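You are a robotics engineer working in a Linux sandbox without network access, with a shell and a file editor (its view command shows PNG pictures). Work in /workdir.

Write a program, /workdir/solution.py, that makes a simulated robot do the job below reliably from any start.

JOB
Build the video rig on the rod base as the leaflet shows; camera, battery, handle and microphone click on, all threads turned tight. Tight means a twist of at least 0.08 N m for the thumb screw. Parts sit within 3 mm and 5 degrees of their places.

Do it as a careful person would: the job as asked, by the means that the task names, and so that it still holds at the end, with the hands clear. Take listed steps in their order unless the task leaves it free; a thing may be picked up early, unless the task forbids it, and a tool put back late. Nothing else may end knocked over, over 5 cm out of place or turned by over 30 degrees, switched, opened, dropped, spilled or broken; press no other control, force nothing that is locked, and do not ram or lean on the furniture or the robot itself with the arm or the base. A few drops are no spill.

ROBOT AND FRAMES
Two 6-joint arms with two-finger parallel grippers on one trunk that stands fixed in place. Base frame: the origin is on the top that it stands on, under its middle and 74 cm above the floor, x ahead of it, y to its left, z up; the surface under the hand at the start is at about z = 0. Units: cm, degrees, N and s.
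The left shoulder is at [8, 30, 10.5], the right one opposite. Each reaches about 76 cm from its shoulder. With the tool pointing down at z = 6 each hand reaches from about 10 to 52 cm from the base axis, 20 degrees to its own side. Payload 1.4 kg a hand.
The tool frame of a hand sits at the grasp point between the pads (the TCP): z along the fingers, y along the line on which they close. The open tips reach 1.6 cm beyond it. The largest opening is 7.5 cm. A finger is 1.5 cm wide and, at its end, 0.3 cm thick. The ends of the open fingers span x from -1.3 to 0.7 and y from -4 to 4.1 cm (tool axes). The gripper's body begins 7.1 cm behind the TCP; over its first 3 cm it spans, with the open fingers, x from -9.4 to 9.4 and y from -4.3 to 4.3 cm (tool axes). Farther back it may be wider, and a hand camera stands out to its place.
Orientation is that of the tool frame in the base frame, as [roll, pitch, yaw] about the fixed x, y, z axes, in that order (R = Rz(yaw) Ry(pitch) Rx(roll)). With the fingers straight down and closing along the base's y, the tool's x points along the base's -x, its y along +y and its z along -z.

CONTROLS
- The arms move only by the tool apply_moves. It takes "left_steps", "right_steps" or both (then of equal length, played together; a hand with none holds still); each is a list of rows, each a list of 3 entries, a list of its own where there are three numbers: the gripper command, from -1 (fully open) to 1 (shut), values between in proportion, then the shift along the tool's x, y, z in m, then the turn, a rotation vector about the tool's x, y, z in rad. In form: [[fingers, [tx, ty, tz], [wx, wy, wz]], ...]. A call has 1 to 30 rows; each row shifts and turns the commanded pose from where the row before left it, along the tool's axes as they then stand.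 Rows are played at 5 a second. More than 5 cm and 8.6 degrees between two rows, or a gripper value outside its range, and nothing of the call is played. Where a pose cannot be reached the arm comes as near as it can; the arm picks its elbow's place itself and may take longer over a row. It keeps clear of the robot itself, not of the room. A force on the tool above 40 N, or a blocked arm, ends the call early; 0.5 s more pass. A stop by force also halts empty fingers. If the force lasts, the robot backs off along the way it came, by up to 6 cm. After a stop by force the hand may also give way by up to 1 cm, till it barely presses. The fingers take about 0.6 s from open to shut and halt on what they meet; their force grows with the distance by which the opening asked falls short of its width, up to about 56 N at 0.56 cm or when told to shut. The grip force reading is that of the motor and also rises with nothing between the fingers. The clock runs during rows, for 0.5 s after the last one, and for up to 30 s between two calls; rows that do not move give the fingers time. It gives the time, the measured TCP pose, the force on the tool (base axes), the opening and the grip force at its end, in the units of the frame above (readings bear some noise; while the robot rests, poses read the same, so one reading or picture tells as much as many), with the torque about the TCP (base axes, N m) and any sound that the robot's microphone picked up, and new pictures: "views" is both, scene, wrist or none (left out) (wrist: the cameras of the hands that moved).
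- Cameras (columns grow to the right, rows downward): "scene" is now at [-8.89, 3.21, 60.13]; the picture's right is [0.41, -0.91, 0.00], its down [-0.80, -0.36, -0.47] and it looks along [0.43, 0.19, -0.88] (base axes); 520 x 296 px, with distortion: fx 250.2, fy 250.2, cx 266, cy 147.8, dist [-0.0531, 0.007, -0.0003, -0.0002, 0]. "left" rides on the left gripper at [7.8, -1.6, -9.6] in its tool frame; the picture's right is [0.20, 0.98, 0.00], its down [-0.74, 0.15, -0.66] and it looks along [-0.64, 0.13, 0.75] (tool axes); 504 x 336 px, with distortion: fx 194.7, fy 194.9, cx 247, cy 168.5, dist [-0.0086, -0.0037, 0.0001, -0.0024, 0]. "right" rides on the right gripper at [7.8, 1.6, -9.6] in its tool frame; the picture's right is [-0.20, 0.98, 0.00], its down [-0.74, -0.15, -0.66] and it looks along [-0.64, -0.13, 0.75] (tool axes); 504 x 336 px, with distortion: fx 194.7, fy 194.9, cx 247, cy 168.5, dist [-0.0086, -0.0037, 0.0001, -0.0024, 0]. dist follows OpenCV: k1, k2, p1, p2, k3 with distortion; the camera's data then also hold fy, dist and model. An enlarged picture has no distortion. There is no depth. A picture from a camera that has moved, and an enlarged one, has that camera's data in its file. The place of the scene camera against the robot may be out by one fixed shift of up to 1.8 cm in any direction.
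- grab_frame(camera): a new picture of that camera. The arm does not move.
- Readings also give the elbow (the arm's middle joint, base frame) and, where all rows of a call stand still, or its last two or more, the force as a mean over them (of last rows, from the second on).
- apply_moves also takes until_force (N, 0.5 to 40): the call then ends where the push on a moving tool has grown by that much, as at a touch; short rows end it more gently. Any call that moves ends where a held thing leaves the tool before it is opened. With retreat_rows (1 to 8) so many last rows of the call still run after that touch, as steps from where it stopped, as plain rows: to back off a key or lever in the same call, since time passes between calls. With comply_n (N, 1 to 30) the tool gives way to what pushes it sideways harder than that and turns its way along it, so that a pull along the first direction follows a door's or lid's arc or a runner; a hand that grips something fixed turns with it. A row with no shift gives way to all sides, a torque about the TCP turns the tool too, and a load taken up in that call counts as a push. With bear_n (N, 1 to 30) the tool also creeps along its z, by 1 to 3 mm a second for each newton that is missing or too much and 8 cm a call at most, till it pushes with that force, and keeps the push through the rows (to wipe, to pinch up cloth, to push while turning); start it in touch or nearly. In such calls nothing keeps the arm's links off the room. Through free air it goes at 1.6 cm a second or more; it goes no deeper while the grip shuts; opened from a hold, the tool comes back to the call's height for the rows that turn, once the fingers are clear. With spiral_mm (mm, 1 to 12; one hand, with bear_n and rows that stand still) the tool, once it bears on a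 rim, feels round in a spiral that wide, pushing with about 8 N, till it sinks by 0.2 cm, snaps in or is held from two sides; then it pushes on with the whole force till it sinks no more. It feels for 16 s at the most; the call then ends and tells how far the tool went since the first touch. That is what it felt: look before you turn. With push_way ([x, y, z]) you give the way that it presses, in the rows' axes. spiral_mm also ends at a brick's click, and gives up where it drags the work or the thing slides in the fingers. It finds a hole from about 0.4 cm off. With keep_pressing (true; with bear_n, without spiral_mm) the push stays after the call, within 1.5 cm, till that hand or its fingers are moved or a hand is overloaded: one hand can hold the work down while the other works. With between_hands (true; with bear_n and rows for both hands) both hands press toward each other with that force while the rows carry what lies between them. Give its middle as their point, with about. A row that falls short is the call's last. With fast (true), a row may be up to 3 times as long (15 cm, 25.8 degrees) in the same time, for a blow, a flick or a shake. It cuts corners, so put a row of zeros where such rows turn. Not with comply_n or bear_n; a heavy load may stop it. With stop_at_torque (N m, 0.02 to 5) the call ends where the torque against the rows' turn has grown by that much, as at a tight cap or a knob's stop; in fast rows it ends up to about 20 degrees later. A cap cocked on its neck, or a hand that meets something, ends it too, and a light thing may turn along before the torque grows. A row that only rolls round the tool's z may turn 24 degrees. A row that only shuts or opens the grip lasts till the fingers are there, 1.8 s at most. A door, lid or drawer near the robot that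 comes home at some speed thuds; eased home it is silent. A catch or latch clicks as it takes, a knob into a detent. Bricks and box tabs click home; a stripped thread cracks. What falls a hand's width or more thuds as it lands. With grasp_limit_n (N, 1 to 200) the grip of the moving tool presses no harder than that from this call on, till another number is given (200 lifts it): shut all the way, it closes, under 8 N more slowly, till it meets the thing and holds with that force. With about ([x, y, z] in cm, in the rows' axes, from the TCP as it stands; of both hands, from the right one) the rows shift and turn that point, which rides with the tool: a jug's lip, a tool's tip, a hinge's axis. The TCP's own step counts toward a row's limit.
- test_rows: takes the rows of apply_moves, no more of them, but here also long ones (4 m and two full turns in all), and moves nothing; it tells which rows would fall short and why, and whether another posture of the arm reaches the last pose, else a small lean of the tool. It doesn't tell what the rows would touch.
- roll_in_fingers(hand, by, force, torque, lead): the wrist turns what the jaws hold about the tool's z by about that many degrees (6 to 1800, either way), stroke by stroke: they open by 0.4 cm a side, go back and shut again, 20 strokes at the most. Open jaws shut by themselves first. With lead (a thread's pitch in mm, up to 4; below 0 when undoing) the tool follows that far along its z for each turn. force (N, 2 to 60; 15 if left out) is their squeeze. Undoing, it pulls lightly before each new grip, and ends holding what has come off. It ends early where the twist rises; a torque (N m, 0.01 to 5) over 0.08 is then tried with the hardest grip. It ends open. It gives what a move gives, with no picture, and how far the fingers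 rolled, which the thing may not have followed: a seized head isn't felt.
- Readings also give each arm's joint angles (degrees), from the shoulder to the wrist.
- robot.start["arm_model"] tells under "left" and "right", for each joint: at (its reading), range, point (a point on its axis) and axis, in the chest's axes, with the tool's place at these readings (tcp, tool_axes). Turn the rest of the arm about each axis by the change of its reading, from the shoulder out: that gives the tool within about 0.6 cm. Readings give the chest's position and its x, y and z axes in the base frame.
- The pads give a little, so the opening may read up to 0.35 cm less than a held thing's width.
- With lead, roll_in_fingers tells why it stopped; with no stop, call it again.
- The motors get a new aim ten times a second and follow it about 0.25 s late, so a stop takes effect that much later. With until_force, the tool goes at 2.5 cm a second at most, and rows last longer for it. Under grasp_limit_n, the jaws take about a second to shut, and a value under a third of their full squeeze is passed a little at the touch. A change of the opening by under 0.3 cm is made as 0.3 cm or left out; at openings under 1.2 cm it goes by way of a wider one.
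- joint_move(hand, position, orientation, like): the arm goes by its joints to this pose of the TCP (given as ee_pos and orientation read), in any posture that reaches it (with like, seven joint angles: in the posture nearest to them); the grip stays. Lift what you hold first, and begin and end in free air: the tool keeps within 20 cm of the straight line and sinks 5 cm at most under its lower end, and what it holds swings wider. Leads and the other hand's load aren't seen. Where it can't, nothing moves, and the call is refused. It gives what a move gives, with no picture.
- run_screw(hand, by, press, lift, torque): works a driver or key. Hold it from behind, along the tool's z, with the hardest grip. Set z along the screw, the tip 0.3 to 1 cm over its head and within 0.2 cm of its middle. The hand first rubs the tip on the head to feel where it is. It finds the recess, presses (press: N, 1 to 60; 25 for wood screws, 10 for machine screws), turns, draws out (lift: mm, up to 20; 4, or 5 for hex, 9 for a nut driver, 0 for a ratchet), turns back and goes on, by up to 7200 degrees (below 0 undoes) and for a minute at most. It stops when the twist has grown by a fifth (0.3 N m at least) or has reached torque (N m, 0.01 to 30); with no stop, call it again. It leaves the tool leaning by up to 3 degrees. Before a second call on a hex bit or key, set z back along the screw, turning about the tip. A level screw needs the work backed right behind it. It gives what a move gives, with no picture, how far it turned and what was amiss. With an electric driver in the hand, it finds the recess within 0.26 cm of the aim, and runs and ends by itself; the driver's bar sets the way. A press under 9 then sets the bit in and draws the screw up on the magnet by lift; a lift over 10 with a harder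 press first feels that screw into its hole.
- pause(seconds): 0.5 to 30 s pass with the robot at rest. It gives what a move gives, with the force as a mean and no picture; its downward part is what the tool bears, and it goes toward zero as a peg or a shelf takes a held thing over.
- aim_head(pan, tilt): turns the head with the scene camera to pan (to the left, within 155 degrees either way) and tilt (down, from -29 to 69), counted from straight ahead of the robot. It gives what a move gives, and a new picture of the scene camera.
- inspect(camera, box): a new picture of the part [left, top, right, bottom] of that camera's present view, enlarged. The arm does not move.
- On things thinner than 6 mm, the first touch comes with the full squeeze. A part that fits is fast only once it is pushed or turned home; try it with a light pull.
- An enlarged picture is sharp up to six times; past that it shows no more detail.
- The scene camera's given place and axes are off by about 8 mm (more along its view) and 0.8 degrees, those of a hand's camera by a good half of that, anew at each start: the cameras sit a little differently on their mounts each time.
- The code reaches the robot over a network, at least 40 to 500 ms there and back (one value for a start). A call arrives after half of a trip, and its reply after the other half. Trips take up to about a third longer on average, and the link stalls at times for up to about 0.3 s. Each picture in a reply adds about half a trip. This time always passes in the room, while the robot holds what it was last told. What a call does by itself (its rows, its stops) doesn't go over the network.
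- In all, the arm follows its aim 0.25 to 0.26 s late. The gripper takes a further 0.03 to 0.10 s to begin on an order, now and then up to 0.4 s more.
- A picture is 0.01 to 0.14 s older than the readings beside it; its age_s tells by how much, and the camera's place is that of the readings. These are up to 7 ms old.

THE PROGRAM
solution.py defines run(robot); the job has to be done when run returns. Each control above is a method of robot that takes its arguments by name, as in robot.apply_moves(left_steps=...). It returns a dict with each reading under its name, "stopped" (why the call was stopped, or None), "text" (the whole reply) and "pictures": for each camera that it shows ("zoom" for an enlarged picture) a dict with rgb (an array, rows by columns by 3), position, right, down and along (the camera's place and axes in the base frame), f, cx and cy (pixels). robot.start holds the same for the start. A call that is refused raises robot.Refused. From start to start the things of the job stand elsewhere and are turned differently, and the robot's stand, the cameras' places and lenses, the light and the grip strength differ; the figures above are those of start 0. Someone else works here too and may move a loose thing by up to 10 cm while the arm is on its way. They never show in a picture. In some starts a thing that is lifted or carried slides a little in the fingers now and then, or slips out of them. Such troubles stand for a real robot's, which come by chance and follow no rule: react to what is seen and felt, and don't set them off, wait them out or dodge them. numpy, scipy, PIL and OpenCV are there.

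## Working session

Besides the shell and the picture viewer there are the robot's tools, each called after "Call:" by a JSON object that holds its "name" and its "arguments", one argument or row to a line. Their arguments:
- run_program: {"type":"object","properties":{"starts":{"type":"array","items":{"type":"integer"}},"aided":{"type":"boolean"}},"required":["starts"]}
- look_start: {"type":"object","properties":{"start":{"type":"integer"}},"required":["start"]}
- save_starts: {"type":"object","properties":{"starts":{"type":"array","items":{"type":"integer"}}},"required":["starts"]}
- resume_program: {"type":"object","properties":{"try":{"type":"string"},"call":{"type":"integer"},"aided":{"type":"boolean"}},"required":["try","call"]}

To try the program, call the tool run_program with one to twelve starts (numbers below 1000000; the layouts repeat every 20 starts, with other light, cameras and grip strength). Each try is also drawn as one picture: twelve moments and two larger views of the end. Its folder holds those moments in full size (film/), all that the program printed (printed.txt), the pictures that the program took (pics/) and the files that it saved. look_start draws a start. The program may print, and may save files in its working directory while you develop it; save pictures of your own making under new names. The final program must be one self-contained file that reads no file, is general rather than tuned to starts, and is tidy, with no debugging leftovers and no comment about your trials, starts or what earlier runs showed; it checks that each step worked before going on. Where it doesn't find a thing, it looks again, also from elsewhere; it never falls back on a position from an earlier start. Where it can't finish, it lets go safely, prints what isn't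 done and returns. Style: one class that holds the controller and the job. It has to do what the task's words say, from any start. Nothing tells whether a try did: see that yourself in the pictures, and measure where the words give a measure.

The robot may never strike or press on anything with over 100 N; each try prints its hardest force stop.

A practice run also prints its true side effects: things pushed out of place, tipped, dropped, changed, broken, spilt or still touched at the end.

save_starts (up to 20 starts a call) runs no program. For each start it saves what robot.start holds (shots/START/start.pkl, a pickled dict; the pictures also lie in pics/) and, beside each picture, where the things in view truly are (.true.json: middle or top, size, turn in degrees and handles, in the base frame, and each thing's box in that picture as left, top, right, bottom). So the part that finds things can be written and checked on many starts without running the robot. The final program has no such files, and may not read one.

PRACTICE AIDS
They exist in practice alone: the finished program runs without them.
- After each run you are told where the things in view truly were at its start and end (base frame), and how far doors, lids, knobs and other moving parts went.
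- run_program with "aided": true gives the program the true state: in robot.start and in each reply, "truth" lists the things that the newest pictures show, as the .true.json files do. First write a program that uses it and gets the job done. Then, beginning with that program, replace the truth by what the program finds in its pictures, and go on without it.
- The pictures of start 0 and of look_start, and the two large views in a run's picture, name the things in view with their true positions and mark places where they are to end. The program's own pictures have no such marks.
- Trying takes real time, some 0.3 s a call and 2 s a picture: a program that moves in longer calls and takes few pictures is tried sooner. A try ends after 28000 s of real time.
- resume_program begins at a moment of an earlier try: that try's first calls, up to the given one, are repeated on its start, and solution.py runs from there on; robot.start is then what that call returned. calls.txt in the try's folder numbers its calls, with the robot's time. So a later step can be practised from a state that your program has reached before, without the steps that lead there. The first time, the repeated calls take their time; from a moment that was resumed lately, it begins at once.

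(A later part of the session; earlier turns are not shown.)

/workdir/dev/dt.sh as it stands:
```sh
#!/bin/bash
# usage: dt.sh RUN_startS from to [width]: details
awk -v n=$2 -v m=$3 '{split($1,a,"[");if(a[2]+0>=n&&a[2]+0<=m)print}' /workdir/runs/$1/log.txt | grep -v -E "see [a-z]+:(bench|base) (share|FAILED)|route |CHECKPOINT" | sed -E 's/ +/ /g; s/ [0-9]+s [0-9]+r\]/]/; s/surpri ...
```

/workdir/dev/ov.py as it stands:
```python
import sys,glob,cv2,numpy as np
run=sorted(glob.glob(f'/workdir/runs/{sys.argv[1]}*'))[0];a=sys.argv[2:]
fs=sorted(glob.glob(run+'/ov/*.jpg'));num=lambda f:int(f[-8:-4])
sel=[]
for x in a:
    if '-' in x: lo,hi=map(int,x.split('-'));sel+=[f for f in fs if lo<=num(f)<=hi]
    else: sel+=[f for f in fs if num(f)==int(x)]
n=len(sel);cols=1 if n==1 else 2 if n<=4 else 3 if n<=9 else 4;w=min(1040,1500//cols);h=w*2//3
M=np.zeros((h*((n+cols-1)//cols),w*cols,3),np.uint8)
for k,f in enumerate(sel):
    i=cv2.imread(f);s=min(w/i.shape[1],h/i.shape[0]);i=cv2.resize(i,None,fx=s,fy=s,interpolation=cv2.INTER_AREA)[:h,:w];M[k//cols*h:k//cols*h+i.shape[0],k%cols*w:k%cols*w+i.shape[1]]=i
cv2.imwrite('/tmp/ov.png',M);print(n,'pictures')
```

```bash
cd /workdir/dev; cat ../src/c_parts.py
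```

```text
# ---------------------------------------------------------------- the rig

# The world's frame lies on the table under the middle of the rod base, with y toward the rig's front.
# Each part is modelled the way it stands on the finished rig.
BOARD = ((-10, 20.85), (-35.42, 48.42), (0, 0.8))
SCREW_BLOCKS = [(13, 1, 2.13), (13, 6.5, 2.13)]
MICROPHONE_BLOCK = (16, -10.5, 1.5)

# Where parts can stand in their holders.
SEATS = {"green": [frame((13, 15.2, 1.1))], "orange": [frame((13, 20.8, 1.1))],
         "screw": [frame((x, y, top + 0.34)) for x, y, top in SCREW_BLOCKS],
         "microphone": [frame(MICROPHONE_BLOCK, turn(2, yaw)) for yaw in (0, np.pi)],
         "rod": [frame((x, 38, 2.3)) for x in (3.6, 9.2)]}
SEAT_DEPTHS = {"green": 1.9, "orange": 1.9, "screw": 1.0, "microphone": 0.6}

# Each part and its kind, in the order in which they are told apart best.
PARTS = {"green filter": "green", "orange filter": "orange", "camera": "camera", "hood": "hood", "battery": "battery",
         "handle": "handle", "lens support": "support", "microphone": "microphone", "rod 1": "rod", "rod 2": "rod",
         "thumb screw 1": "screw", "thumb screw 2": "screw"}
EITHER_WAY = turn(2, [0, np.pi])
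SLIPS = [(0.4, 6), (1.2, 15), (2, 40)]
RESTING, OVERHANGING, SEATED = ((0.3, 0.3, 0.1), (6, 6, 7)), (0.4, 10), ((0.12, 0.12, 0.1), 1.0)
PROPPED = (0.5, 12)

# A part whose front does not show is taken to stand as on the rig, or to lie on the side that faces the robot there.
AS_LAID_OUT = np.outer(Y, Y) + 3 * np.outer(Z, X)


def floor_height(spots, rim=0.3):
    (near, far), (right, left), (_, top) = BOARD
    return top * ((np.abs(spots[..., 0] - (near + far) / 2) < (far - near) / 2 + rim)
                  & (np.abs(spots[..., 1] - (left + right) / 2) < (left - right) / 2 + rim))


def window(xs, y, zs):
    return corners(xs, y, zs)[[0, 1, 3, 2]]


def walls(floor):
    """The edges round the floor of a recess, each of which shows where its wall does."""
    return [(np.array([a + 0.5 * unit(b - a), b - 0.5 * unit(b - a)]), unit(floor.mean(0) - (a + b) / 2))
            for a, b in zip(floor, np.roll(floor, -1, 0))]


def base_solids():
    rings = []
    for half, ys in ((1.75, (-1.25, 5.25)), (1.85, (-7.65, -4.55))):
        rings += [(rectangle(both(half), ys, 4.8), Z)] + walls(rectangle(both(half), ys, 4.25))
    for x in (-3, 3):
        rings += [(circle((x, 7.4, 4.8), 0.26, 2, 12), Z), (circle((x, 9, 3), 0.78, 1), Y)]
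    return [box(both(4.6), both(9), (0.8, 4.8), "dark", 0, rings), box(both(5.8), (-8.5, 8), (0.8, 1.15), "dark", 0.15)]


def holder_solids():
    x, y, top = MICROPHONE_BLOCK
    solids = [box((8.8, 17.2), (13, 23), (0.8, 2.93), "dark", 0.1),
              box(both(1.6, x), both(2, y), (0.8, top), "dark", 0.08, [(rectangle(both(0.85, x), both(0.9, y), top), Z)])]
    solids += [box(both(1.2, x), both(1.2, y), (0.8, top), "dark", 0.08, [(circle((x, y, top), 0.34, 2, 12), Z)])
               for x, y, top in SCREW_BLOCKS]
    return solids + [box((2.77, 10), both(0.39, y), (0.8, 1.9), "dark", 0.15) for y in (33, 43)]


def bench_shapes(fixtures):
    """The board with what is fixed on it, to be seen, and the fixtures alone, to be kept clear of."""
    return shape(fixtures + [box(*BOARD, "board")]), shape(fixtures, 5)


def leaflet_shape():
    """The card with the lines between its panels, from the middle of its lower edge."""
    lines = [corners(0, y, (1, 26.8)) for y in (-10, 0, 10)] + [corners(0, both(20), z) for z in (9.4, 18.1)]
    return shape([box((0, 0.05), both(21), (0, 29.7), "white", 0, [(line, -X) for line in lines])])


def keep_out_shape(leaflet=None):
    """The room behind the leaflet, or wherever it may stand, and around the leads."""
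    card = (corners(23.5, (-28, 40), 0.7) + [[[0, 0, 0]], [[15, 0, 26]]] if leaflet is None
            else carry(leaflet, corners(0, both(21.3), (0, 30)))).reshape(-1, 3)
    leads = [box(xs, ys, (0, height), "white") for ys in ((-50, -38.5), (52.5, 61))
             for xs, height in (((-8, 30), 0.3), ((-8, -2), 1.3))]
    return shape([solid(np.vstack([card, card * [1, 1, 0]]), "white")] + leads, 5)


def all_tilts(rest, axis):
    """Ways that may point down in a part that has fallen onto something."""
    if axis is not None:
        return [unit(rest + slope * np.eye(3)[axis]) for slope in (-1.5, -0.8, -0.35, 0.35, 0.8, 1.5)]
    return [turn(2, 2.4 * index) @ turn(1, np.arccos(height)) @ Z for index, height in enumerate(np.linspace(-0.98, 0.98, 56))]


def pinches(middle, closing, width, cost=0.0, depths=(0.9, 0.1)):
    """Grasps across a width from all round: the tool's poses in the part's frame, widths and costs."""
    first = unit(np.cross(closing, Y if abs(closing[1]) < 0.9 else X))
    out = []
    for angle, flip, depth in itertools.product(np.radians(np.arange(0, 360, 7.5)), (1, -1), depths):
        ahead = np.cos(angle) * first + np.sin(angle) * np.cross(closing, first)
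        axes = np.c_[np.cross(flip * closing, ahead), flip * closing, ahead]
        out.append((frame(np.array(middle) - depth * ahead, axes), width, cost + 0.5 * depth + 4 * max(0, depth - 1)))
    return out


def round_pinches(middle, width, cost=0.0, depths=(0.9,)):
    """Grasps across a barrel that lies along y, coming at it from the side."""
    every = [grasp for angle in np.radians(np.arange(0, 180, 15))
             for grasp in pinches(middle, turn(1, angle) @ X, width, cost, depths)]
    return [grasp for grasp in every if np.isclose(abs(grasp[0][1, 2]), np.sin(np.radians([0, 15, 30, 45]))).any()]


def kind_of_part(solids, key, rests, falls, grasps, spins=np.eye(3)[None], unsteady=0.0, clearance=1.1, axis=None,
                 faintest=0.5, weight=0.0, hollow=None, firm=False, twins=np.eye(3)[None]):
    """A kind of part: its shape, the solid to look for, the ways it lies, its grasps and its symmetry.

    A firm part is one that the pads always square up between them. Twins are turns that look alike but are not.
    """
    model = shape(solids)
    matter = model if hollow is None else shape(hollow, 5)
    poses, widths, costs = (np.array(column) for column in zip(*grasps))

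    def clear(which, tests):
        for aside, back, wider in tests:
            middles, radii = hand_balls("left", widths[which] + wider)
            points = carry(poses[which] @ frame((aside, 0, -back)), middles)
            room = gaps(matter, points.reshape(-1, 3), np.tile(radii, len(points)), 0.1)
            which = which[room.reshape(len(points), -1).min(1) > 0]
        return which
    free = clear(np.arange(len(poses)), [(0, back, 0.3) for back in (0, 1, 2.5)])
    for cost, tests in ((3, corners((0.1, -0.1), -0.05, 0.18)), (1.5, corners((0.35, -0.35), (1, 2, 3), clearance))):
        costs = costs + cost * ~np.isin(np.arange(len(poses)), clear(free, tests))
    return SimpleNamespace(model=model, key=key, rests=rests, falls=falls, tilts=all_tilts(rests[0], axis),
                           grasps=poses[free], widths=widths[free], costs=costs[free], unsteady=unsteady,
                           opening=lambda width: np.minimum(width + clearance, WIDEST),
                           spins=frame(axes=spins), twins=frame(axes=twins), axis=axis, faintest=faintest, weight=weight, firm=firm,
                           hull=np.vstack([thinned(model.skin, 50).at, model.points[ConvexHull(model.points).vertices][::2]]))


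def without_spin(kind, cov):
    """Covariance of a part's pose without the turn that changes nothing."""
    kept = np.ones(6) if kind.axis is None else 1 - np.eye(6)[3 + kind.axis]
    return cov * np.outer(kept, kept)


def looseness(kind, pose, shift, degrees):
    return without_spin(kind, about_middle(kind.model, pose, shift, degrees))


def rod_kind():
    solids = [drum(1, [(-7, 0.63), (-6.88, 0.75), (6.88, 0.75), (7, 0.63)], "steel")]
    grasps = [grasp for y, cost in ((0, 0.3), (1.5, 0), (-1.5, 0), (3, 0.5), (-3, 0.5))
              for grasp in pinches((0, y, 0), X, 1.5, cost, (1.0, 1.2))]
    spins = np.vstack([turn(1, angle) @ EITHER_WAY for angle in np.radians((0, 15, -15, 30, -30))])
    grasps = [grasp for grasp in grasps if grasp[0][2, 2] < -0.5]
    return kind_of_part(solids, 0, [-Z], [], grasps, spins, axis=1, faintest=0.35, firm=True)


def screw_kind():
    solids = [drum(2, [(0.23, 0.9), (0.29, 0.96), (1.34, 0.96), (1.4, 0.9)], "red"),
              drum(2, [(-0.34, 0.48), (0.23, 0.48)], "red"), drum(2, [(-1.3, 0.23), (-0.34, 0.23)], "steel")]
    grasps = pinches((0, 0, 0.85), Y, 1.9, 0, (1.0, 1.25))
    grasps += [grasp for grasp in pinches((0, 0, -1.12), Y, 0.46, 0.5, (1.1, 1.25)) if abs(grasp[0][2, 2]) < 0.4]
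    grasps += [grasp for grasp in pinches((0, 0, 0.05), Z, 2.7, 2.5, (1.2,)) if grasp[0][0, 2] > 0.999]
    return kind_of_part(solids, 0, [X], [unit(X - 0.42 * Z), Z], grasps, turn(2, np.radians(np.arange(0, 360, 15))), axis=2)


def support_kind():
    rings = [(circle((x, 0.9 * y, 1.3), 0.79, 1), y * Y) for x in (-3, 3) for y in (-1, 1)]
    solids = [box(both(4.3), both(0.9), (0, 2.6), "red", 0.12, rings), box(both(1.38), both(0.59), (2.4, 4), "black", 0.15)]
    grasps = pinches((0, 0, 1.7), Y, 1.8, 0, (0.7, 1.1)) + pinches((0, 0, 3.3), X, 2.76, 2, (1.0,))
    grasps += [grasp for x in (-3.2, 3.2) for grasp in pinches((x, 0, 1.3), Z, 2.6, 3, (1.1,))]
    return kind_of_part(solids, 0, [-Z], [Y, X], grasps, EITHER_WAY, firm=True)


def hood_kind():
    bores = [(circle((x, 0, 1.32), 0.8, 1), -Y) for x in (-3, 3)]
    slots = [(rectangle(both(3.61), both(0.38, y), 10.04), Z) for y in (0.88, 2.68)]
    flare = np.vstack([corners(both(4.05), 3.55, (2.75, 9.89)), corners(both(5.37), 6.38, (2.45, 10.58))])
    solids = [box(both(4.26), (0, 4.25), (0, 2.64), "dark", 0.05, bores),
              box(both(4.06), (0, 3.55), (2.64, 10.04), "black", 0, slots + [(window(both(2.84), 0, (3.72, 9.29)), -Y)]),
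              solid(flare, "black")]
    hollow = [solids[0], box(both(4.06), (0, 3.55), (2.64, 3.72), "black"), box(both(4.06), (0, 3.55), (9.29, 10.04), "black")]
    hollow += [box(xs, (0, 3.55), (3.72, 9.29), "black") for xs in ((-4.06, -2.84), (2.84, 4.06))]
    hollow += [solid(np.vstack([flare[wall], flare[wall] + 0.2 * inward]), "black")
               for wall, inward in (([0, 1, 4, 5], X), ([2, 3, 6, 7], -X), ([0, 2, 4, 6], Z), ([1, 3, 5, 7], -Z))]
    grasps = []
    for middle, closing, width, cost, way in (
            ((0, 3.19, 10.08), Y, 6.38, 0, -Z), ((3.9, 3.19, 6.5), Y, 6.38, 2, -X), ((-3.9, 3.19, 6.5), Y, 6.38, 2, X),
            ((0, 2.12, 0.9), Y, 4.25, 3, Z), ((0, 0.9, 9.665), Z, 0.75, 3, Y), ((0, 0.9, 1.86), Z, 3.72, 3, Y),
            ((3.45, 0.9, 6.5), X, 1.22, 3, Y), ((-3.45, 0.9, 6.5), X, 1.22, 3, Y), ((0, 5.44, 10.25), unit(Z - 0.245 * Y), 0.25, 3, -Y),
            ((4.83, 5.44, 6.5), unit(X - 0.466 * Y), 0.25, 3, -Y), ((-4.83, 5.44, 6.5), unit(X + 0.466 * Y), 0.25, 3, -Y)):
        grasps += [grasp for grasp in pinches(middle, closing, width, cost, (0.1 if width > 6 else 0.6,)) if grasp[0][:3, 2] @ way > 0.6]
    falls = [-Y, Y, unit(X - 0.17 * Y), unit(-X - 0.17 * Y), unit(Z - 0.085 * Y)]
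    return kind_of_part(solids, 1, [-Z], falls, grasps, hollow=hollow, weight=0.6)


def filter_kind(colour):
    rings = [(window(both(2.93), 0.3 * y, (0.68, 6.32)), y * Y) for y in (-1, 1)] + walls(window(both(2.93), 0, (0.68, 6.32)))
    plate = np.vstack([corners(both(3.5), both(0.3), (0.2, 7.03)), corners(both(3.3), both(0.1), 0)])
    solids = [box(both(1.6), both(0.3), (6.8, 9.4), colour, 0.03), solid(plate, colour, 0, rings)]
    grasps = pinches((0, 0, 8.5), Y, 0.6, 0, (0.6,)) + pinches((0, 0, 8.5), X, 3.2, 1, (0.6,))
    grasps = [grasp for grasp in grasps if grasp[0][2, 2] < 0.1]
    return kind_of_part(solids, 0, [Y], [], grasps, EITHER_WAY, clearance=0.7, firm=True)


def camera_kind():
    vents = [(window(2.8, both(0.115, y), (4.8, 6)), X) for y in np.arange(-2.935, -0.9, 0.5)]
    solids = [box(both(2.8), both(3.6), (0, 6.6), "white", 0.5, vents)]
    solids += [drum(1, [(a, 2.4), (b, 2.4)], colour, (0, 0, 3.35))
               for a, b, colour in ((3.6, 9.98, "black"), (9.98, 10.57, "orange"), (10.57, 11.3, "black"))]
    solids += [foot(1.72, (-2.02, 4.4), 0, "dark"), box(both(2.08), (-3.61, -3.5), (2, 5.77), "dark"),
               box(both(1.58), both(2.2), (6.6, 7.18), "dark", 0.08, [(rectangle(both(0.96), both(1.68), 7.18), Z)])]
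    grasps = [grasp for y, cost in ((4.9, 1.5), (6, 2.2), (7.3, 3.5), (8.6, 6)) for grasp in round_pinches((0, y, 3.35), 4.8, cost)]
    return kind_of_part(solids, 1, [-X, -Z], [X], grasps + pinches((0, 2.2, 4.2), X, 5.6, 0, (0.1,)), weight=4.4)


def battery_kind():
    solids = [box(both(2.6), both(2), (0, 7), "blue", 0.4), foot(1.8, both(1.52), 0, "dark", 0.6, 0.25)]
    grasps = [grasp for z, cost in ((3.5, 0), (5.3, 0.3)) for closing, width in ((X, 5.2), (Y, 4))
              for grasp in pinches((0, 0, z), closing, width, cost)]
    return kind_of_part(solids, 0, [X, Y, -Z], [Z], grasps, EITHER_WAY, weight=2.8)


def handle_kind():
    solids = [box(both(1.19), both(4.8), (2.8, 4.8), "brown", 0.6), box(both(1.3), both(2), (0, 0.41), "dark", 0.08),
              box(both(0.76), both(0.91), (0.3, 2.9), "dark", 0.15), foot(0.9, both(1.6), 0, "dark", 0.6, 0.25),
              box(both(1.18), both(1.28), (4.75, 5.4), "dark", 0.08, [(rectangle(both(0.85), both(0.87), 5.4), Z)])]
    grasps = pinches((0, 0, 3.8), X, 2.38)
    for y in (-1, 1):
        grasps += pinches((0, 3 * y, 3.8), Z, 2, 1.5, (0.9, 0.4)) + pinches((0, 3 * y, 3.8), X, 2.38, 1, (0.6,))
        grasps += pinches((0, 4 * y, 3.8), X, 2.38, 2.5, (0.9,))
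    return kind_of_part(solids, 0, [-X, -Z], [Z], grasps, unsteady=2.0, weight=0.6, twins=EITHER_WAY)


def microphone_kind():
    axis = (0, 0, 2.47)
    solids = [drum(1, [(-5.26, 0.98), (0.09, 0.98)], "black", axis),
              drum(1, [(0.09, 0.98), (0.43, 1.35), (3.47, 1.35), (3.97, 0.84)], "foam", axis),
              box(both(0.6), both(1.1), (0.39, 1.48), "red", 0.15), box(both(1.02), both(1.11), (0, 0.36), "dark", 0.08),
              foot(0.81, both(0.87), 0, "dark", 0.6, 0.23)]
    grasps = [grasp for y, width, cost in ((-1.2, 1.96, 0), (-2.1, 1.96, 0.3), (-3.1, 1.96, 0.7), (-4.1, 1.96, 1.5), (2.2, 2.7, 2))
              for grasp in round_pinches((0, y, 2.47), width, cost, (0.9, 1.2))]
    return kind_of_part(solids, 1, [X, -X], [-Z, Z, unit(X - 0.6 * Z), unit(-X - 0.6 * Z)], grasps)


# The leaflet's steps in order: the part's kind, what carries it, its place on that, and the way it comes in from.
STEPS = {
    "far rod": ("rod", "base", (3, 10.5, 3), 5.5 * Y),
    "near rod": ("rod", "base", (-3, 10.5, 3), 5.5 * Y),
    "far thumb screw": ("screw", "base", (3, 7.4, 5.2), 0.9 * Z),
    "near thumb screw": ("screw", "base", (-3, 7.4, 5.2), 0.9 * Z),
    "lens support": ("support", "base", (0, 11.4, 1.7), 7.0 * Y),
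    "camera": ("camera", "base", (0, 0.8, 4.8), 0.6 * Z),
    "hood": ("hood", "base", (0, 13.63, 1.56), 3.85 * Y),
    "green filter": ("green", "hood", (0, 0.88, 3.02), 7.0 * Z),
    "orange filter": ("orange", "hood", (0, 2.68, 3.02), 7.0 * Z),
    "battery": ("battery", "base", (0, -6.1, 4.8), 0.6 * Z),
    "handle": ("handle", "camera", (0, 0, 7.18), 0.6 * Z),
    "microphone": ("microphone", "handle", (0, 0, 5.4), 0.6 * Z),
}

# The hood must sit closer than the rest, as its play on the rods adds to the filters' error.
WIDEST_GAPS = {"hood": 0.19, "green": 0.4, "orange": 0.4}

# The hood leans to the far side on its rods, and the filters with it; it is set this much to the near side.
HOOD_LEAN = 0.07

# Where the fingertips press a part that clicks on.
PRESS_POINTS = {"camera": (0, 0.8, 7.18), "battery": (0, 0, 7), "handle": (0, 0, 5.4), "microphone": (0, -0.45, 3.45)}


def kinds_of_parts():
    return {"rod": rod_kind(), "screw": screw_kind(), "support": support_kind(), "camera": camera_kind(),
            "hood": hood_kind(), "green": filter_kind("green"), "orange": filter_kind("orange"),
            "battery": battery_kind(), "handle": handle_kind(), "microphone": microphone_kind()}


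APPROACH, REGRASP, HANDOVER = 4.0, 4.0, 0.5


def make_place(offset, out=Z, depth=0.0, origin=np.eye(4), **more):
    """Where a part may be put on a carrier: the way out, how deep it sits, and how steeply the tool must point down."""
    plain = dict(final=False, cost=0.0, steepness=0.5, lean=0, carrier="bench", step=None, aside=np.zeros(3))
    return SimpleNamespace(pose=origin @ offset, offset=offset, out=out, depth=depth,
                           way=(depth + 1.5) * origin[:3, :3] @ out, **{**plain, **more})


def place_costs(place):
    return np.where(place.room > 0.02, place.reach + 0.2 / place.room.clip(0.02, 0.5) - 0.4, np.inf)


def room_between(giver, grasps, widths, openings):
    """The room between two hands on one part while either of them opens and backs away."""
    hands, least = (giver, other_hand(giver)), np.inf
    for mover, share, back in ((0, 0, 0), (0, 1, 0), (1, 1, 0), (0, 0.5, 0), (1, 0.5, 0), (0, 1, 1.5), (1, 1, 1.5)):
        moving = np.eye(2)[mover]
        (first, radii), (second, _) = map(hand_balls, hands, widths + share * moving * (openings - widths))
        between = cdist(carry(grasps[0], first - back * moving[0] * Z), carry(grasps[1], second - back * moving[1] * Z))
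        least = min(least, (between - 1.1 * (radii + radii[:, None])).min())
        if least < 0.2:
            break
    return least


def room_between_arms(hands, postures):
    """The least room between each arm and the other arm with its hand, over some postures of both."""
    arms, wholes = [], []
    for hand, joints in zip(hands, postures):
        (links, link_radii, tools), (middles, radii) = arm_balls(hand, joints), hand_balls(hand, WIDEST)
        arms.append((links.reshape(-1, 3), np.tile(link_radii, len(joints))))
        wholes.append((np.concatenate([links, carry(tools, middles)], 1).reshape(-1, 3), np.tile(np.r_[link_radii, radii], len(joints))))
    return min((cdist(arm[0], whole[0]) - arm[1][:, None] - whole[1]).min() for arm, whole in zip(arms, wholes[::-1]))
```

```bash
cd /workdir/dev; ./dt.sh 063_start70 869 926 200 | grep -v "resync\|settle"; python3 ov.py 063_start70 980-983 1016
```

```text
[869] see right:hood share 1.01 n 348 sur 4.7 moved 0.06cm 0.3deg colour 0.88
[869] see scene:hood share 0.94 n 228 sur 1.5 moved 0.06cm 0.3deg colour 0.87
[869] see right:green filter share 1.01 n 91 sur 2.0 moved 0.09cm 0.9deg colour 0.93
[869] see scene:green filter FAILED n 0
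[869] LEFT green filter [-0.02 14.75 4.6 -0.03 -0.01 0.01] off [0.03 0.86] []
[869] DONE green filter green filter error 0.17 []
[873] PLAN orange filter 0.3s 44>l45:1.9
[873] PICK orange filter left w 3.2 grasp [0. 0.42 8.92] [-0. -0.71 -0.71]
[874] play left 1 {} lag [0.25 0.02 0.12 -0.03 0.11 0.14] F [0.4, -0.8, -0.1] w 3.7 []
[877] see left:orange filter share 0.84 n 278 sur 1.1 moved 0.38cm 5.7deg colour 0.79 SLIP
[879] see left:orange filter share 0.81 n 279 sur 0.9 moved 0.10cm 0.5deg colour 0.81
[883] play left 1 {'grasp_limit_n': 200} lag [-0.15 0.04 0.06 -0.1 -0.03 -0.03] F [-0.2, -0.2, -1.3] w 3.14 []
[887] see left:orange filter share 0.69 n 397 sur 2.0 moved 0.15cm 1.5deg colour 0.79
[887] see scene:orange filter FAILED n 173
[887] PLAN orange filter 0.2s 44>l47:0.3
[887] PUT orange filter left orange filter [-0.07 16.59 4.57 -0.02 -0. -0.]
[891] see left:hood share 0.95 n 216 sur 5.3 moved 0.07cm 0.2deg colour 0.83
[891] see scene:hood share 0.86 n 298 sur 5.3 moved 0.08cm 0.2deg colour 0.81
[891] see left:orange filter share 0.74 n 386 sur 0.2 moved 0.07cm 1.1deg colour 0.73
[891] see scene:orange filter share 0.82 n 115 sur 4.8 moved 0.08cm 1.1deg colour 0.64
[895] see left:hood share 0.95 n 199 sur 0.6 moved 0.06cm 0.1deg colour 0.73
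[895] see scene:hood share 0.74 n 280 sur 1.5 moved 0.06cm 0.1deg colour 0.82
[895] see left:orange filter share 0.71 n 395 sur 1.6 moved 0.03cm 0.1deg colour 0.70
[895] see scene:orange filter share 0.81 n 210 sur 4.1 moved 0.03cm 0.1deg colour 0.58
[900] advance to 6.35 got 7.00 lag [0. 0.47 0.63 -0.33 -0.25 0.17] F [0.0, 0.0, 1.9] side [-0.1 -0.04 -0.01] [-0.67 -0.29 -0.05]
[904] see left:hood share 0.99 n 182 sur 1.5 moved 0.03cm 0.1deg colour 0.70
[904] see scene:hood share 0.88 n 302 sur 1.2 moved 0.02cm 0.2deg colour 0.82
[904] see left:orange filter share 0.76 n 393 sur 4.4 moved 0.12cm 1.3deg colour 0.68
[904] see scene:orange filter share 0.85 n 203 sur 22.2 moved 0.13cm 1.3deg colour 0.62
[909] advance to 6.35 got 7.12 lag [-0. 0.65 0.5 0.08 -0.46 0.29] F [-0.2, 0.0, 2.0] side [-0.09 -0.11 -0.01] [-1.11 -0.42 -0.06]
[913] see left:hood share 0.98 n 181 sur 1.3 moved 0.03cm 0.1deg colour 0.68
[913] see scene:hood share 0.91 n 324 sur 2.1 moved 0.04cm 0.1deg colour 0.79
[913] see left:orange filter share 0.75 n 395 sur 2.1 moved 0.09cm 0.9deg colour 0.67
[913] see scene:orange filter share 0.84 n 114 sur 18.6 moved 0.14cm 0.9deg colour 0.62
[914] ACROSS orange filter
[920] see right:hood share 0.98 n 299 sur 1.9 moved 0.04cm 0.1deg colour 0.58
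[920] see left:hood share 0.89 n 203 sur 3.1 moved 0.04cm 0.1deg colour 0.60
[920] see scene:hood share 0.89 n 315 sur 1.6 moved 0.02cm 0.1deg colour 0.80
[920] see right:orange filter share 0.76 n 326 sur 11.7 moved 0.31cm 2.6deg colour 0.62
[920] see left:orange filter share 0.67 n 395 sur 21.2 moved 0.27cm 2.6deg colour 0.70
[920] see scene:orange filter FAILED n 208
5 pictures
```

View /tmp/ov.png

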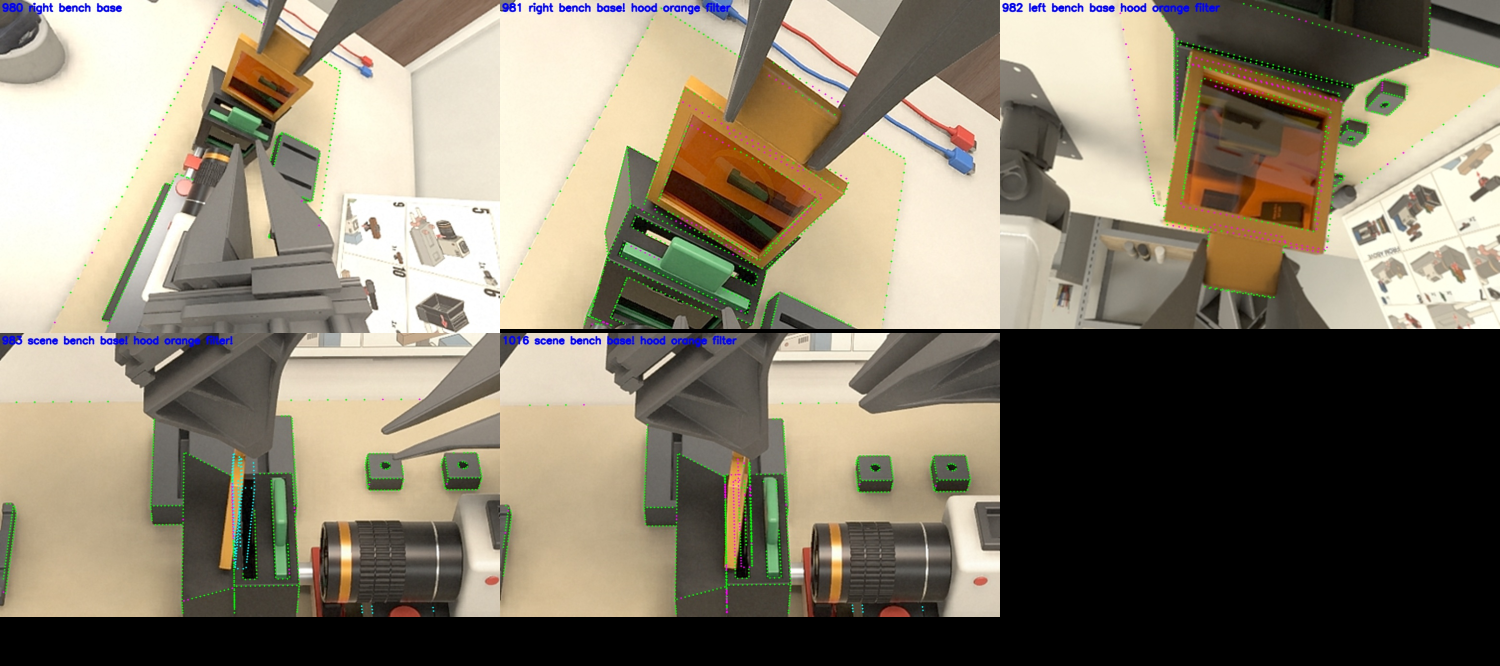

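```bash
cd /workdir/runs; for d in 05[0-9]_* 06*; do [ -f $d/log.txt ] && awk -v d=$d '/PICK /{p=$5" "$6; n++} /TROUBLE.*(left the tool|slipped out)/{print d, $1, "pick#"n, p}' $d/log.txt; done | head -40; echo; grep -h "PICK .* filter" 04[5-9]_*/log.txt 05*/log.txt 06*/log.txt | awk '{print $5,$7,$9}' | sort | uniq -c; grep "PICK .* filter.* w 3.2" 04[0-9]_*/log.txt 05*/log.txt 06*/log.txt | cut -c1-150
```

```text
050_start30 [67 pick#1 rod 2
050_start30 [139 pick#3 rod 1
050_start30 [162 pick#4 rod 1
050_start38 [693 pick#13 camera right
056_start23 [113 pick#2 rod 1
056_start58 [1296 pick#17 hood left
056_start58 [1327 pick#17 hood left
063_start64 [330 pick#6 thumb screw
063_start70 [360 pick#6 thumb screw

     50 green left 0.6
     10 green right 0.6
     49 orange left 0.6
      9 orange left 3.2
      4 orange right 0.6
045_start3/log.txt:[1121 2799s 3982r] PICK orange filter left w 3.2 grasp [0.   0.48 8.87] [-0.   -0.79 -0.61]
045_start3/log.txt:[1130 2827s 4004r] PICK orange filter left w 3.2 grasp [0.   0.3  9.02] [-0.   -0.5  -0.87]
047_start8/log.txt:[1508 3260s 5443r] PICK orange filter left w 3.2 grasp [0.   0.48 8.87] [ 0.   -0.79 -0.61]
049_start7/log.txt:[765 2062s 2758r] PICK orange filter left w 3.2 grasp [0.   0.42 8.92] [-0.   -0.71 -0.71]
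050_start30/log.txt:[811 2300s 2672r] PICK orange filter left w 3.2 grasp [0.   0.42 8.92] [-0.   -0.71 -0.71]
056_start47/log.txt:[899 2406s 2714r] PICK orange filter left w 3.2 grasp [0.   0.42 8.92] [ 0.   -0.71 -0.71]
056_start58/log.txt:[1506 3312s 3874r] PICK orange filter left w 3.2 grasp [0.   0.48 8.87] [ 0.   -0.79 -0.61]
063_start67/log.txt:[947 2295s 2775r] PICK orange filter left w 3.2 grasp [0.   0.42 8.92] [-0.   -0.71 -0.71]
063_start70/log.txt:[873 2302s 2774r] PICK orange filter left w 3.2 grasp [0.   0.42 8.92] [-0.   -0.71 -0.71]
```

```bash
cd /workdir/dev; cat ../src/f_plan.py
```

```text
    # ------------------------------------------------------------ planning

    def price(self, kind, place, grasps):
        """What each hand, spin and grasp costs at a place, going by the arms' reach and the room over the table."""
        tools = place.pose @ kind.spins[:, None] @ grasps.poses
        place.reach, place.room = np.full((2, 2) + tools.shape[:2], np.inf)
        place.checked = False
        for side, hand in enumerate(HANDS):
            spins, which = np.nonzero(tools[..., 2, 2] < place.steepness)
            left = np.full(len(spins), np.inf)
            for back, way, lean in ((0, 0, place.lean), (APPROACH, 0, 2 * place.lean), (0, 1, 2 * place.lean)):
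                at = shifted(tools[spins, which] @ frame(-back * Z), way * place.way)
                middles = carry(inverse(grasps.poses[which]), kind.model.middle[None])[:, 0]
                left = np.minimum(left, leeway_under(hand, self.joints_for(hand, at, lean), middles, 0 if back else kind.weight))
                spins, which, left = spins[left > 0], which[left > 0], left[left > 0]
            short = -leeway(self.joints_for(hand, tools[spins, which])).clip(max=0)
            middles, radii = hand_balls(hand, kind.opening(grasps.widths[which]))
            points = carry(tools[spins, which], middles)
            place.room[side, spins, which] = np.min(points[..., 2] - radii - floor_height(points), 1, initial=0.5)
            place.reach[side, spins, which] = 3 / (left + 3) + 0.5 * (1 + tools[spins, which, 2, 2]) + 0.15 * short + place.cost

    def check_room(self, name, place, grasps, skip):
        """Measure how close the arm comes to all other things at a place; in a tight spot, less room will do."""
        place.checked = True
        for side, hand in enumerate(HANDS):
            spins, which = np.nonzero(np.isfinite(place_costs(place)[side]))
            for first in range(0, len(spins), 60):
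                some = spins[first:first + 60], which[first:first + 60]
                tools, widths = place.pose @ self.parts[name].spins[some[0]] @ grasps.poses[some[1]], grasps.widths[some[1]]
                poses = [tools @ frame(-back * APPROACH * Z) for back in (0, 0.4, 1)]
                poses += [shifted(tools, share * place.way) for share in (0.5, 1)]
                openings = np.concatenate(3 * [self.parts[name].opening(widths)] + 2 * [widths])
                room = self.room(hand, self.joints_for(hand, np.vstack(poses), 2 * place.lean), openings, [name, *skip], None, 0.5, True)
                place.room[side][some] = room.reshape(5, -1).min(0) + self.squeeze

    def crowding(self, kind, pose, obstacles, cap):
        """The room between a part at a pose and each obstacle, up to a cap."""
        points = carry(pose, kind.hull)
        return np.array([gaps(model, carry(inverse(at), points), np.zeros(len(points)), cap).min()
                         if np.linalg.norm(carry(at, model.middle[None]) - points[0]) < model.radius + 2 * kind.model.radius + cap
                         else cap for model, at in obstacles])

    def free_places(self, name, final=False):
        """Places on the board and the table, away from the rig, to set a part down; at worst the way it is held."""
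        kind, obstacles = self.parts[name], self.obstacles([name]) + [(self.building_room, self.pose("base"))]
        spots = corners(np.arange(-17, 19, 1.5), np.arange(-33, 47, 1.5), 0)
        radius = min(kind.model.radius, 4.5)
        spots = spots[floor_height(spots, 0.6 * radius + 1) == floor_height(spots, -0.6 * radius - 1)]
        room = np.min([gaps(model, carry(inverse(pose), spots + 1.5 * Z), np.zeros(len(spots)), 12) for model, pose in obstacles], 0)
        if final:
            room[np.linalg.norm(spots - self.pose(name)[:3, 3], axis=1) < 8] = 0
        rests, places = [(down, kind.unsteady * (down @ Z < -0.9)) for down in kind.rests], []
        if self.parents[name] in HANDS:
            rests.append((self.values[name][2, :3], 12.0))
        while room.max() > radius + 1 and len(places) < 300:
            spot = spots[room.argmax()]
            room[np.linalg.norm(spots - spot, axis=1) < 8] = 0
            for (down, cost), yaw in itertools.product(rests, np.radians(np.arange(0, 360, 30))):
                axes = turn(2, yaw) @ Rotation.align_vectors([-Z], [down])[0].as_matrix()
                position = (spot - axes @ kind.model.middle) * [1, 1, 0] + (floor_height(spot) - lowest(kind.model, axes)) * Z
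                points = carry(frame(position, axes), kind.hull)
                low = points[points[:, 2] < floor_height(spot) + 1.1]
                level = all((floor_height(low, rim) == floor_height(spot)).all() for rim in (0.7, -0.7))
                if level and self.crowding(kind, frame(position, axes), obstacles, 1.5).min() >= 1.5:
                    places.append(make_place(frame(position, axes), final=final, cost=cost + 1.5 * (floor_height(spot) == 0)))
        return places

    def seats(self, name):
        """The part's holders that are free."""
        return [make_place(seat, Z, SEAT_DEPTHS[PARTS[name]]) for seat in SEATS.get(PARTS[name], [])
                if PARTS[name] in SEAT_DEPTHS and self.crowding(self.parts[name], seat, self.obstacles([name])[3:], 0.5).min(initial=1) >= 0.5]

    def plan(self, name, goals, skip=()):
        """The cheapest moves that bring a part to one of its goals, with a new grasp on the way where needed."""
        kind, holder = self.parts[name], self.parents[name]
        grasps = SimpleNamespace(poses=kind.grasps, widths=kind.widths, costs=kind.costs + self.mishaps.get(name, 0), pairs={})
        if holder in HANDS:
            grasps.poses = np.vstack([kind.grasps, inverse(self.values[name])[None]])
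            grasps.widths, grasps.costs = np.r_[kind.widths, self.opening(holder)], np.r_[grasps.costs, 9]
        start = make_place(self.pose(name), Z, 2.0, lean=8)
        self.price(kind, start, grasps)
        if holder in HANDS:
            start.reach[:], start.room[:], start.checked = np.inf, 0.5, True
            start.reach[HANDS.index(holder), 0, -1] = -9
        places, best = [start], None
        for more in (lambda: goals + self.seats(name), lambda: self.free_places(name)):
            for place in more():
                self.price(kind, place, grasps)
                places.append(place)
            best = self.cheapest(name, places, grasps, skip)
            if best and best[-1].total < REGRASP * (min(len(best), 2) + 2) or np.isinf(place_costs(start)).all():
                break
        return best

    def cheapest(self, name, places, grasps, skip):
        """The best chain of moves from the first place to a final one; room is checked only where it leads.

        The graph's nodes are the places and then the holds: each grasp in the left hand, then in the right.
        """
        spins, count, size = self.parts[name].spins, len(places), len(grasps.poses)
        final = np.flatnonzero([place.final for place in places])
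        costs = np.array([place_costs(place).min(1).ravel() for place in places])
        taking = np.tile(grasps.costs, 2) + REGRASP
        while len(final):
            at, hold = np.nonzero(np.isfinite(costs))
            back = at > 0
            graph = csr_matrix((np.r_[costs[at, hold] + taking[hold], costs[at, hold][back]],
                                (np.r_[at, count + hold[back]], np.r_[count + hold, at[back]])), (count + 2 * size,) * 2)
            so_far, before = dijkstra(graph, indices=0, return_predecessors=True)
            to_go, after, _ = dijkstra(graph.T, indices=final, return_predecessors=True, min_only=True)
            passing = self.best_handover(name, grasps, so_far[count:], (to_go[count:] + taking), to_go[0])
            if passing is None and np.isinf(to_go[0]):
                break
            chain = [0] if passing is None else [count + passing.giving, count + passing.taking]
            while before[chain[0]] >= 0:
                chain.insert(0, before[chain[0]])
            while after[chain[-1]] >= 0:
                chain.append(after[chain[-1]])
            unchecked = [node for node in chain if node < count and not places[node].checked]
            for node in unchecked:
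                self.check_room(name, places[node], grasps, skip)
                costs[node] = place_costs(places[node]).min(1).ravel()
            if unchecked:
                continue
            moves = []
            for origin, hold, end in zip(chain, chain[1:], chain[2:]):
                if hold >= count:
                    side, which = divmod(hold - count, size)
                    spin = [spins[place_costs(places[node])[side, :, which].argmin()] if node < count else passing.spin
                            for node in (origin, end)]
                    moves.append(SimpleNamespace(hand=HANDS[side], which=which, grasp=spin[0] @ grasps.poses[which],
                                                 width=grasps.widths[which], to=places[end] if end < count else None,
                                                 turn=spin[1] @ inverse(spin[0]), total=passing.total if passing else to_go[0]))
            return moves
        return None

    def best_handover(self, name, grasps, so_far, to_go, bound):
        """The cheapest way to pass a part from hand to hand, if it beats a bound."""
        spins, radius, size = self.parts[name].spins, self.model(name).radius, len(grasps.poses)
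        spins = spins[::max(1, len(spins) // 8)]
        offers = []
        for side in (0, 1):
            gives, takes = (first * size + np.argsort(costs[first * size:][:size])[:120]
                            for first, costs in ((side, so_far), (1 - side, to_go)))
            give, take, spin = (grid.ravel() for grid in np.meshgrid(gives, takes, np.arange(len(spins))))
            facing_each_other = np.einsum("ni,nij,nj->n", grasps.poses[give % size, :3, 2], spins[spin, :3, :3],
                                          grasps.poses[take % size, :3, 2])
            least = so_far[give] + to_go[take] + HANDOVER + 2 * self.fumbles.count(name) + 1.5 * (facing_each_other + 0.5).clip(0)
            offers.append(np.c_[least, give, take, spin][(facing_each_other < 0.5) & (least < bound)])
        offers, best = np.vstack(offers), None
        for least, *key in offers[np.argsort(offers[:, 0])[:6000]]:
            if least > bound - 0.3:
                break
            give, take, spin = key = tuple(map(int, key))
            giver, a, b = HANDS[give // size], grasps.poses[give % size], spins[spin] @ grasps.poses[take % size]
            if key not in grasps.pairs:
                widths = grasps.widths[[give % size, take % size]]
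                grasps.pairs[key] = [room_between(giver, (a, b), widths, self.parts[name].opening(widths)), None]
            room = grasps.pairs[key][0]
            total = least + 0.5 / min(room, 0.8) - 0.625 if room > np.clip(0.12 * radius, 0.25, 0.6) else np.inf
            if total < bound and grasps.pairs[key][1] is None:
                grasps.pairs[key][1] = self.meeting(name, giver, a, b) is not None
            if total < bound and grasps.pairs[key][1]:
                bound, best = total, SimpleNamespace(giving=give, taking=take, spin=spins[spin], total=total)
        return best

    def meeting(self, name, giver, giving, taking):
        """The giver's posture in which the other hand best comes at a part, given both grasps."""
        kind, hands = self.parts[name], (giver, other_hand(giver))
        rng, backs = np.random.default_rng(0), frame(-np.outer((0, APPROACH, 2.2 * APPROACH), Z))
        low, high = carry(self.values["stand"], np.array([(17, -18, 15), (45, 18, 33)]))

        def reachable(middles, axes, least):
            poses, left = frame(middles - axes @ kind.model.middle, axes), np.full(len(axes), np.inf)
            for (back, weight), (hand, grasp) in itertools.product(zip(backs[::-1], (0, 0, kind.weight)), zip(hands, (giving, taking))):
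                joints = self.joints_for(hand, poses @ grasp @ back)
                left = np.minimum(left, leeway_under(hand, joints, self.middle(name, inverse(grasp)), weight))
                poses, left = poses[left > least], left[left > least]
            return poses, left
        poses, left = reachable(rng.uniform(low, high, (8000, 3)), Rotation.random(8000, rng).as_matrix(), -8)
        if 0 < len(poses) and np.sum(left > 3) < 40:
            poses = np.resize(poses[np.argsort(-left)[:40]], (2000, 4, 4))
            poses, left = reachable((carry(poses, kind.model.middle[None])[:, 0] + rng.normal(0, 5, (2000, 3))).clip(low, high),
                                    poses[:, :3, :3] @ Rotation.from_rotvec(rng.normal(0, 0.15, (2000, 3))).as_matrix(), 3)
        poses, left = poses[left > 3], left[left > 3]
        costs = 20 / (left + 5) + 0.04 * carry(poses, kind.model.middle[None])[:, 0, 2]
        costs += sum(2 * (np.abs(self.joints_for(hand, poses @ grasp)[:, 0]) - 0.9).clip(0) for hand, grasp in zip(hands, (giving, taking)))
        for pose in poses[np.argsort(costs)[:25]]:
            joints = [self.joints_for(hand, pose @ grasp @ backs) for hand, grasp in zip(hands, (giving, taking))]
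            if room_between_arms(hands, joints) > 2 and all(
                    self.room(hand, at, WIDEST, [name], carry(inverse(grasp), kind.hull), 3.5, True).min() >= 3.5
                    for hand, at, grasp in zip(hands, joints, (giving, taking))):
                return joints[0][0]
        return None

    def in_the_way(self, name, goal):
        """The loose parts that a part would run into on its way to a goal."""
        others = [other for other in self.loose() if other != name]
        room = [self.crowding(self.parts[name], shifted(goal.pose, share * goal.way),
                              [(self.model(other), self.pose(other)) for other in others], 1.0) for share in (0, 0.5, 1.1)]
        return [other for other, least in zip(others, np.min(room, 0)) if least < 0.6]

    def neighbours(self, name, goal):
        """The loose parts that are near a part or its goal, the nearest first."""
        others = [other for other in self.loose() if other != name]
        room = np.min([self.crowding(self.parts[name], pose, [(self.model(other), self.pose(other)) for other in others], 10)
                       for pose in (self.pose(name), goal.pose, shifted(goal.pose, goal.way))], 0)
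        return [others[index] for index in np.argsort(room) if room[index] < 10]
```

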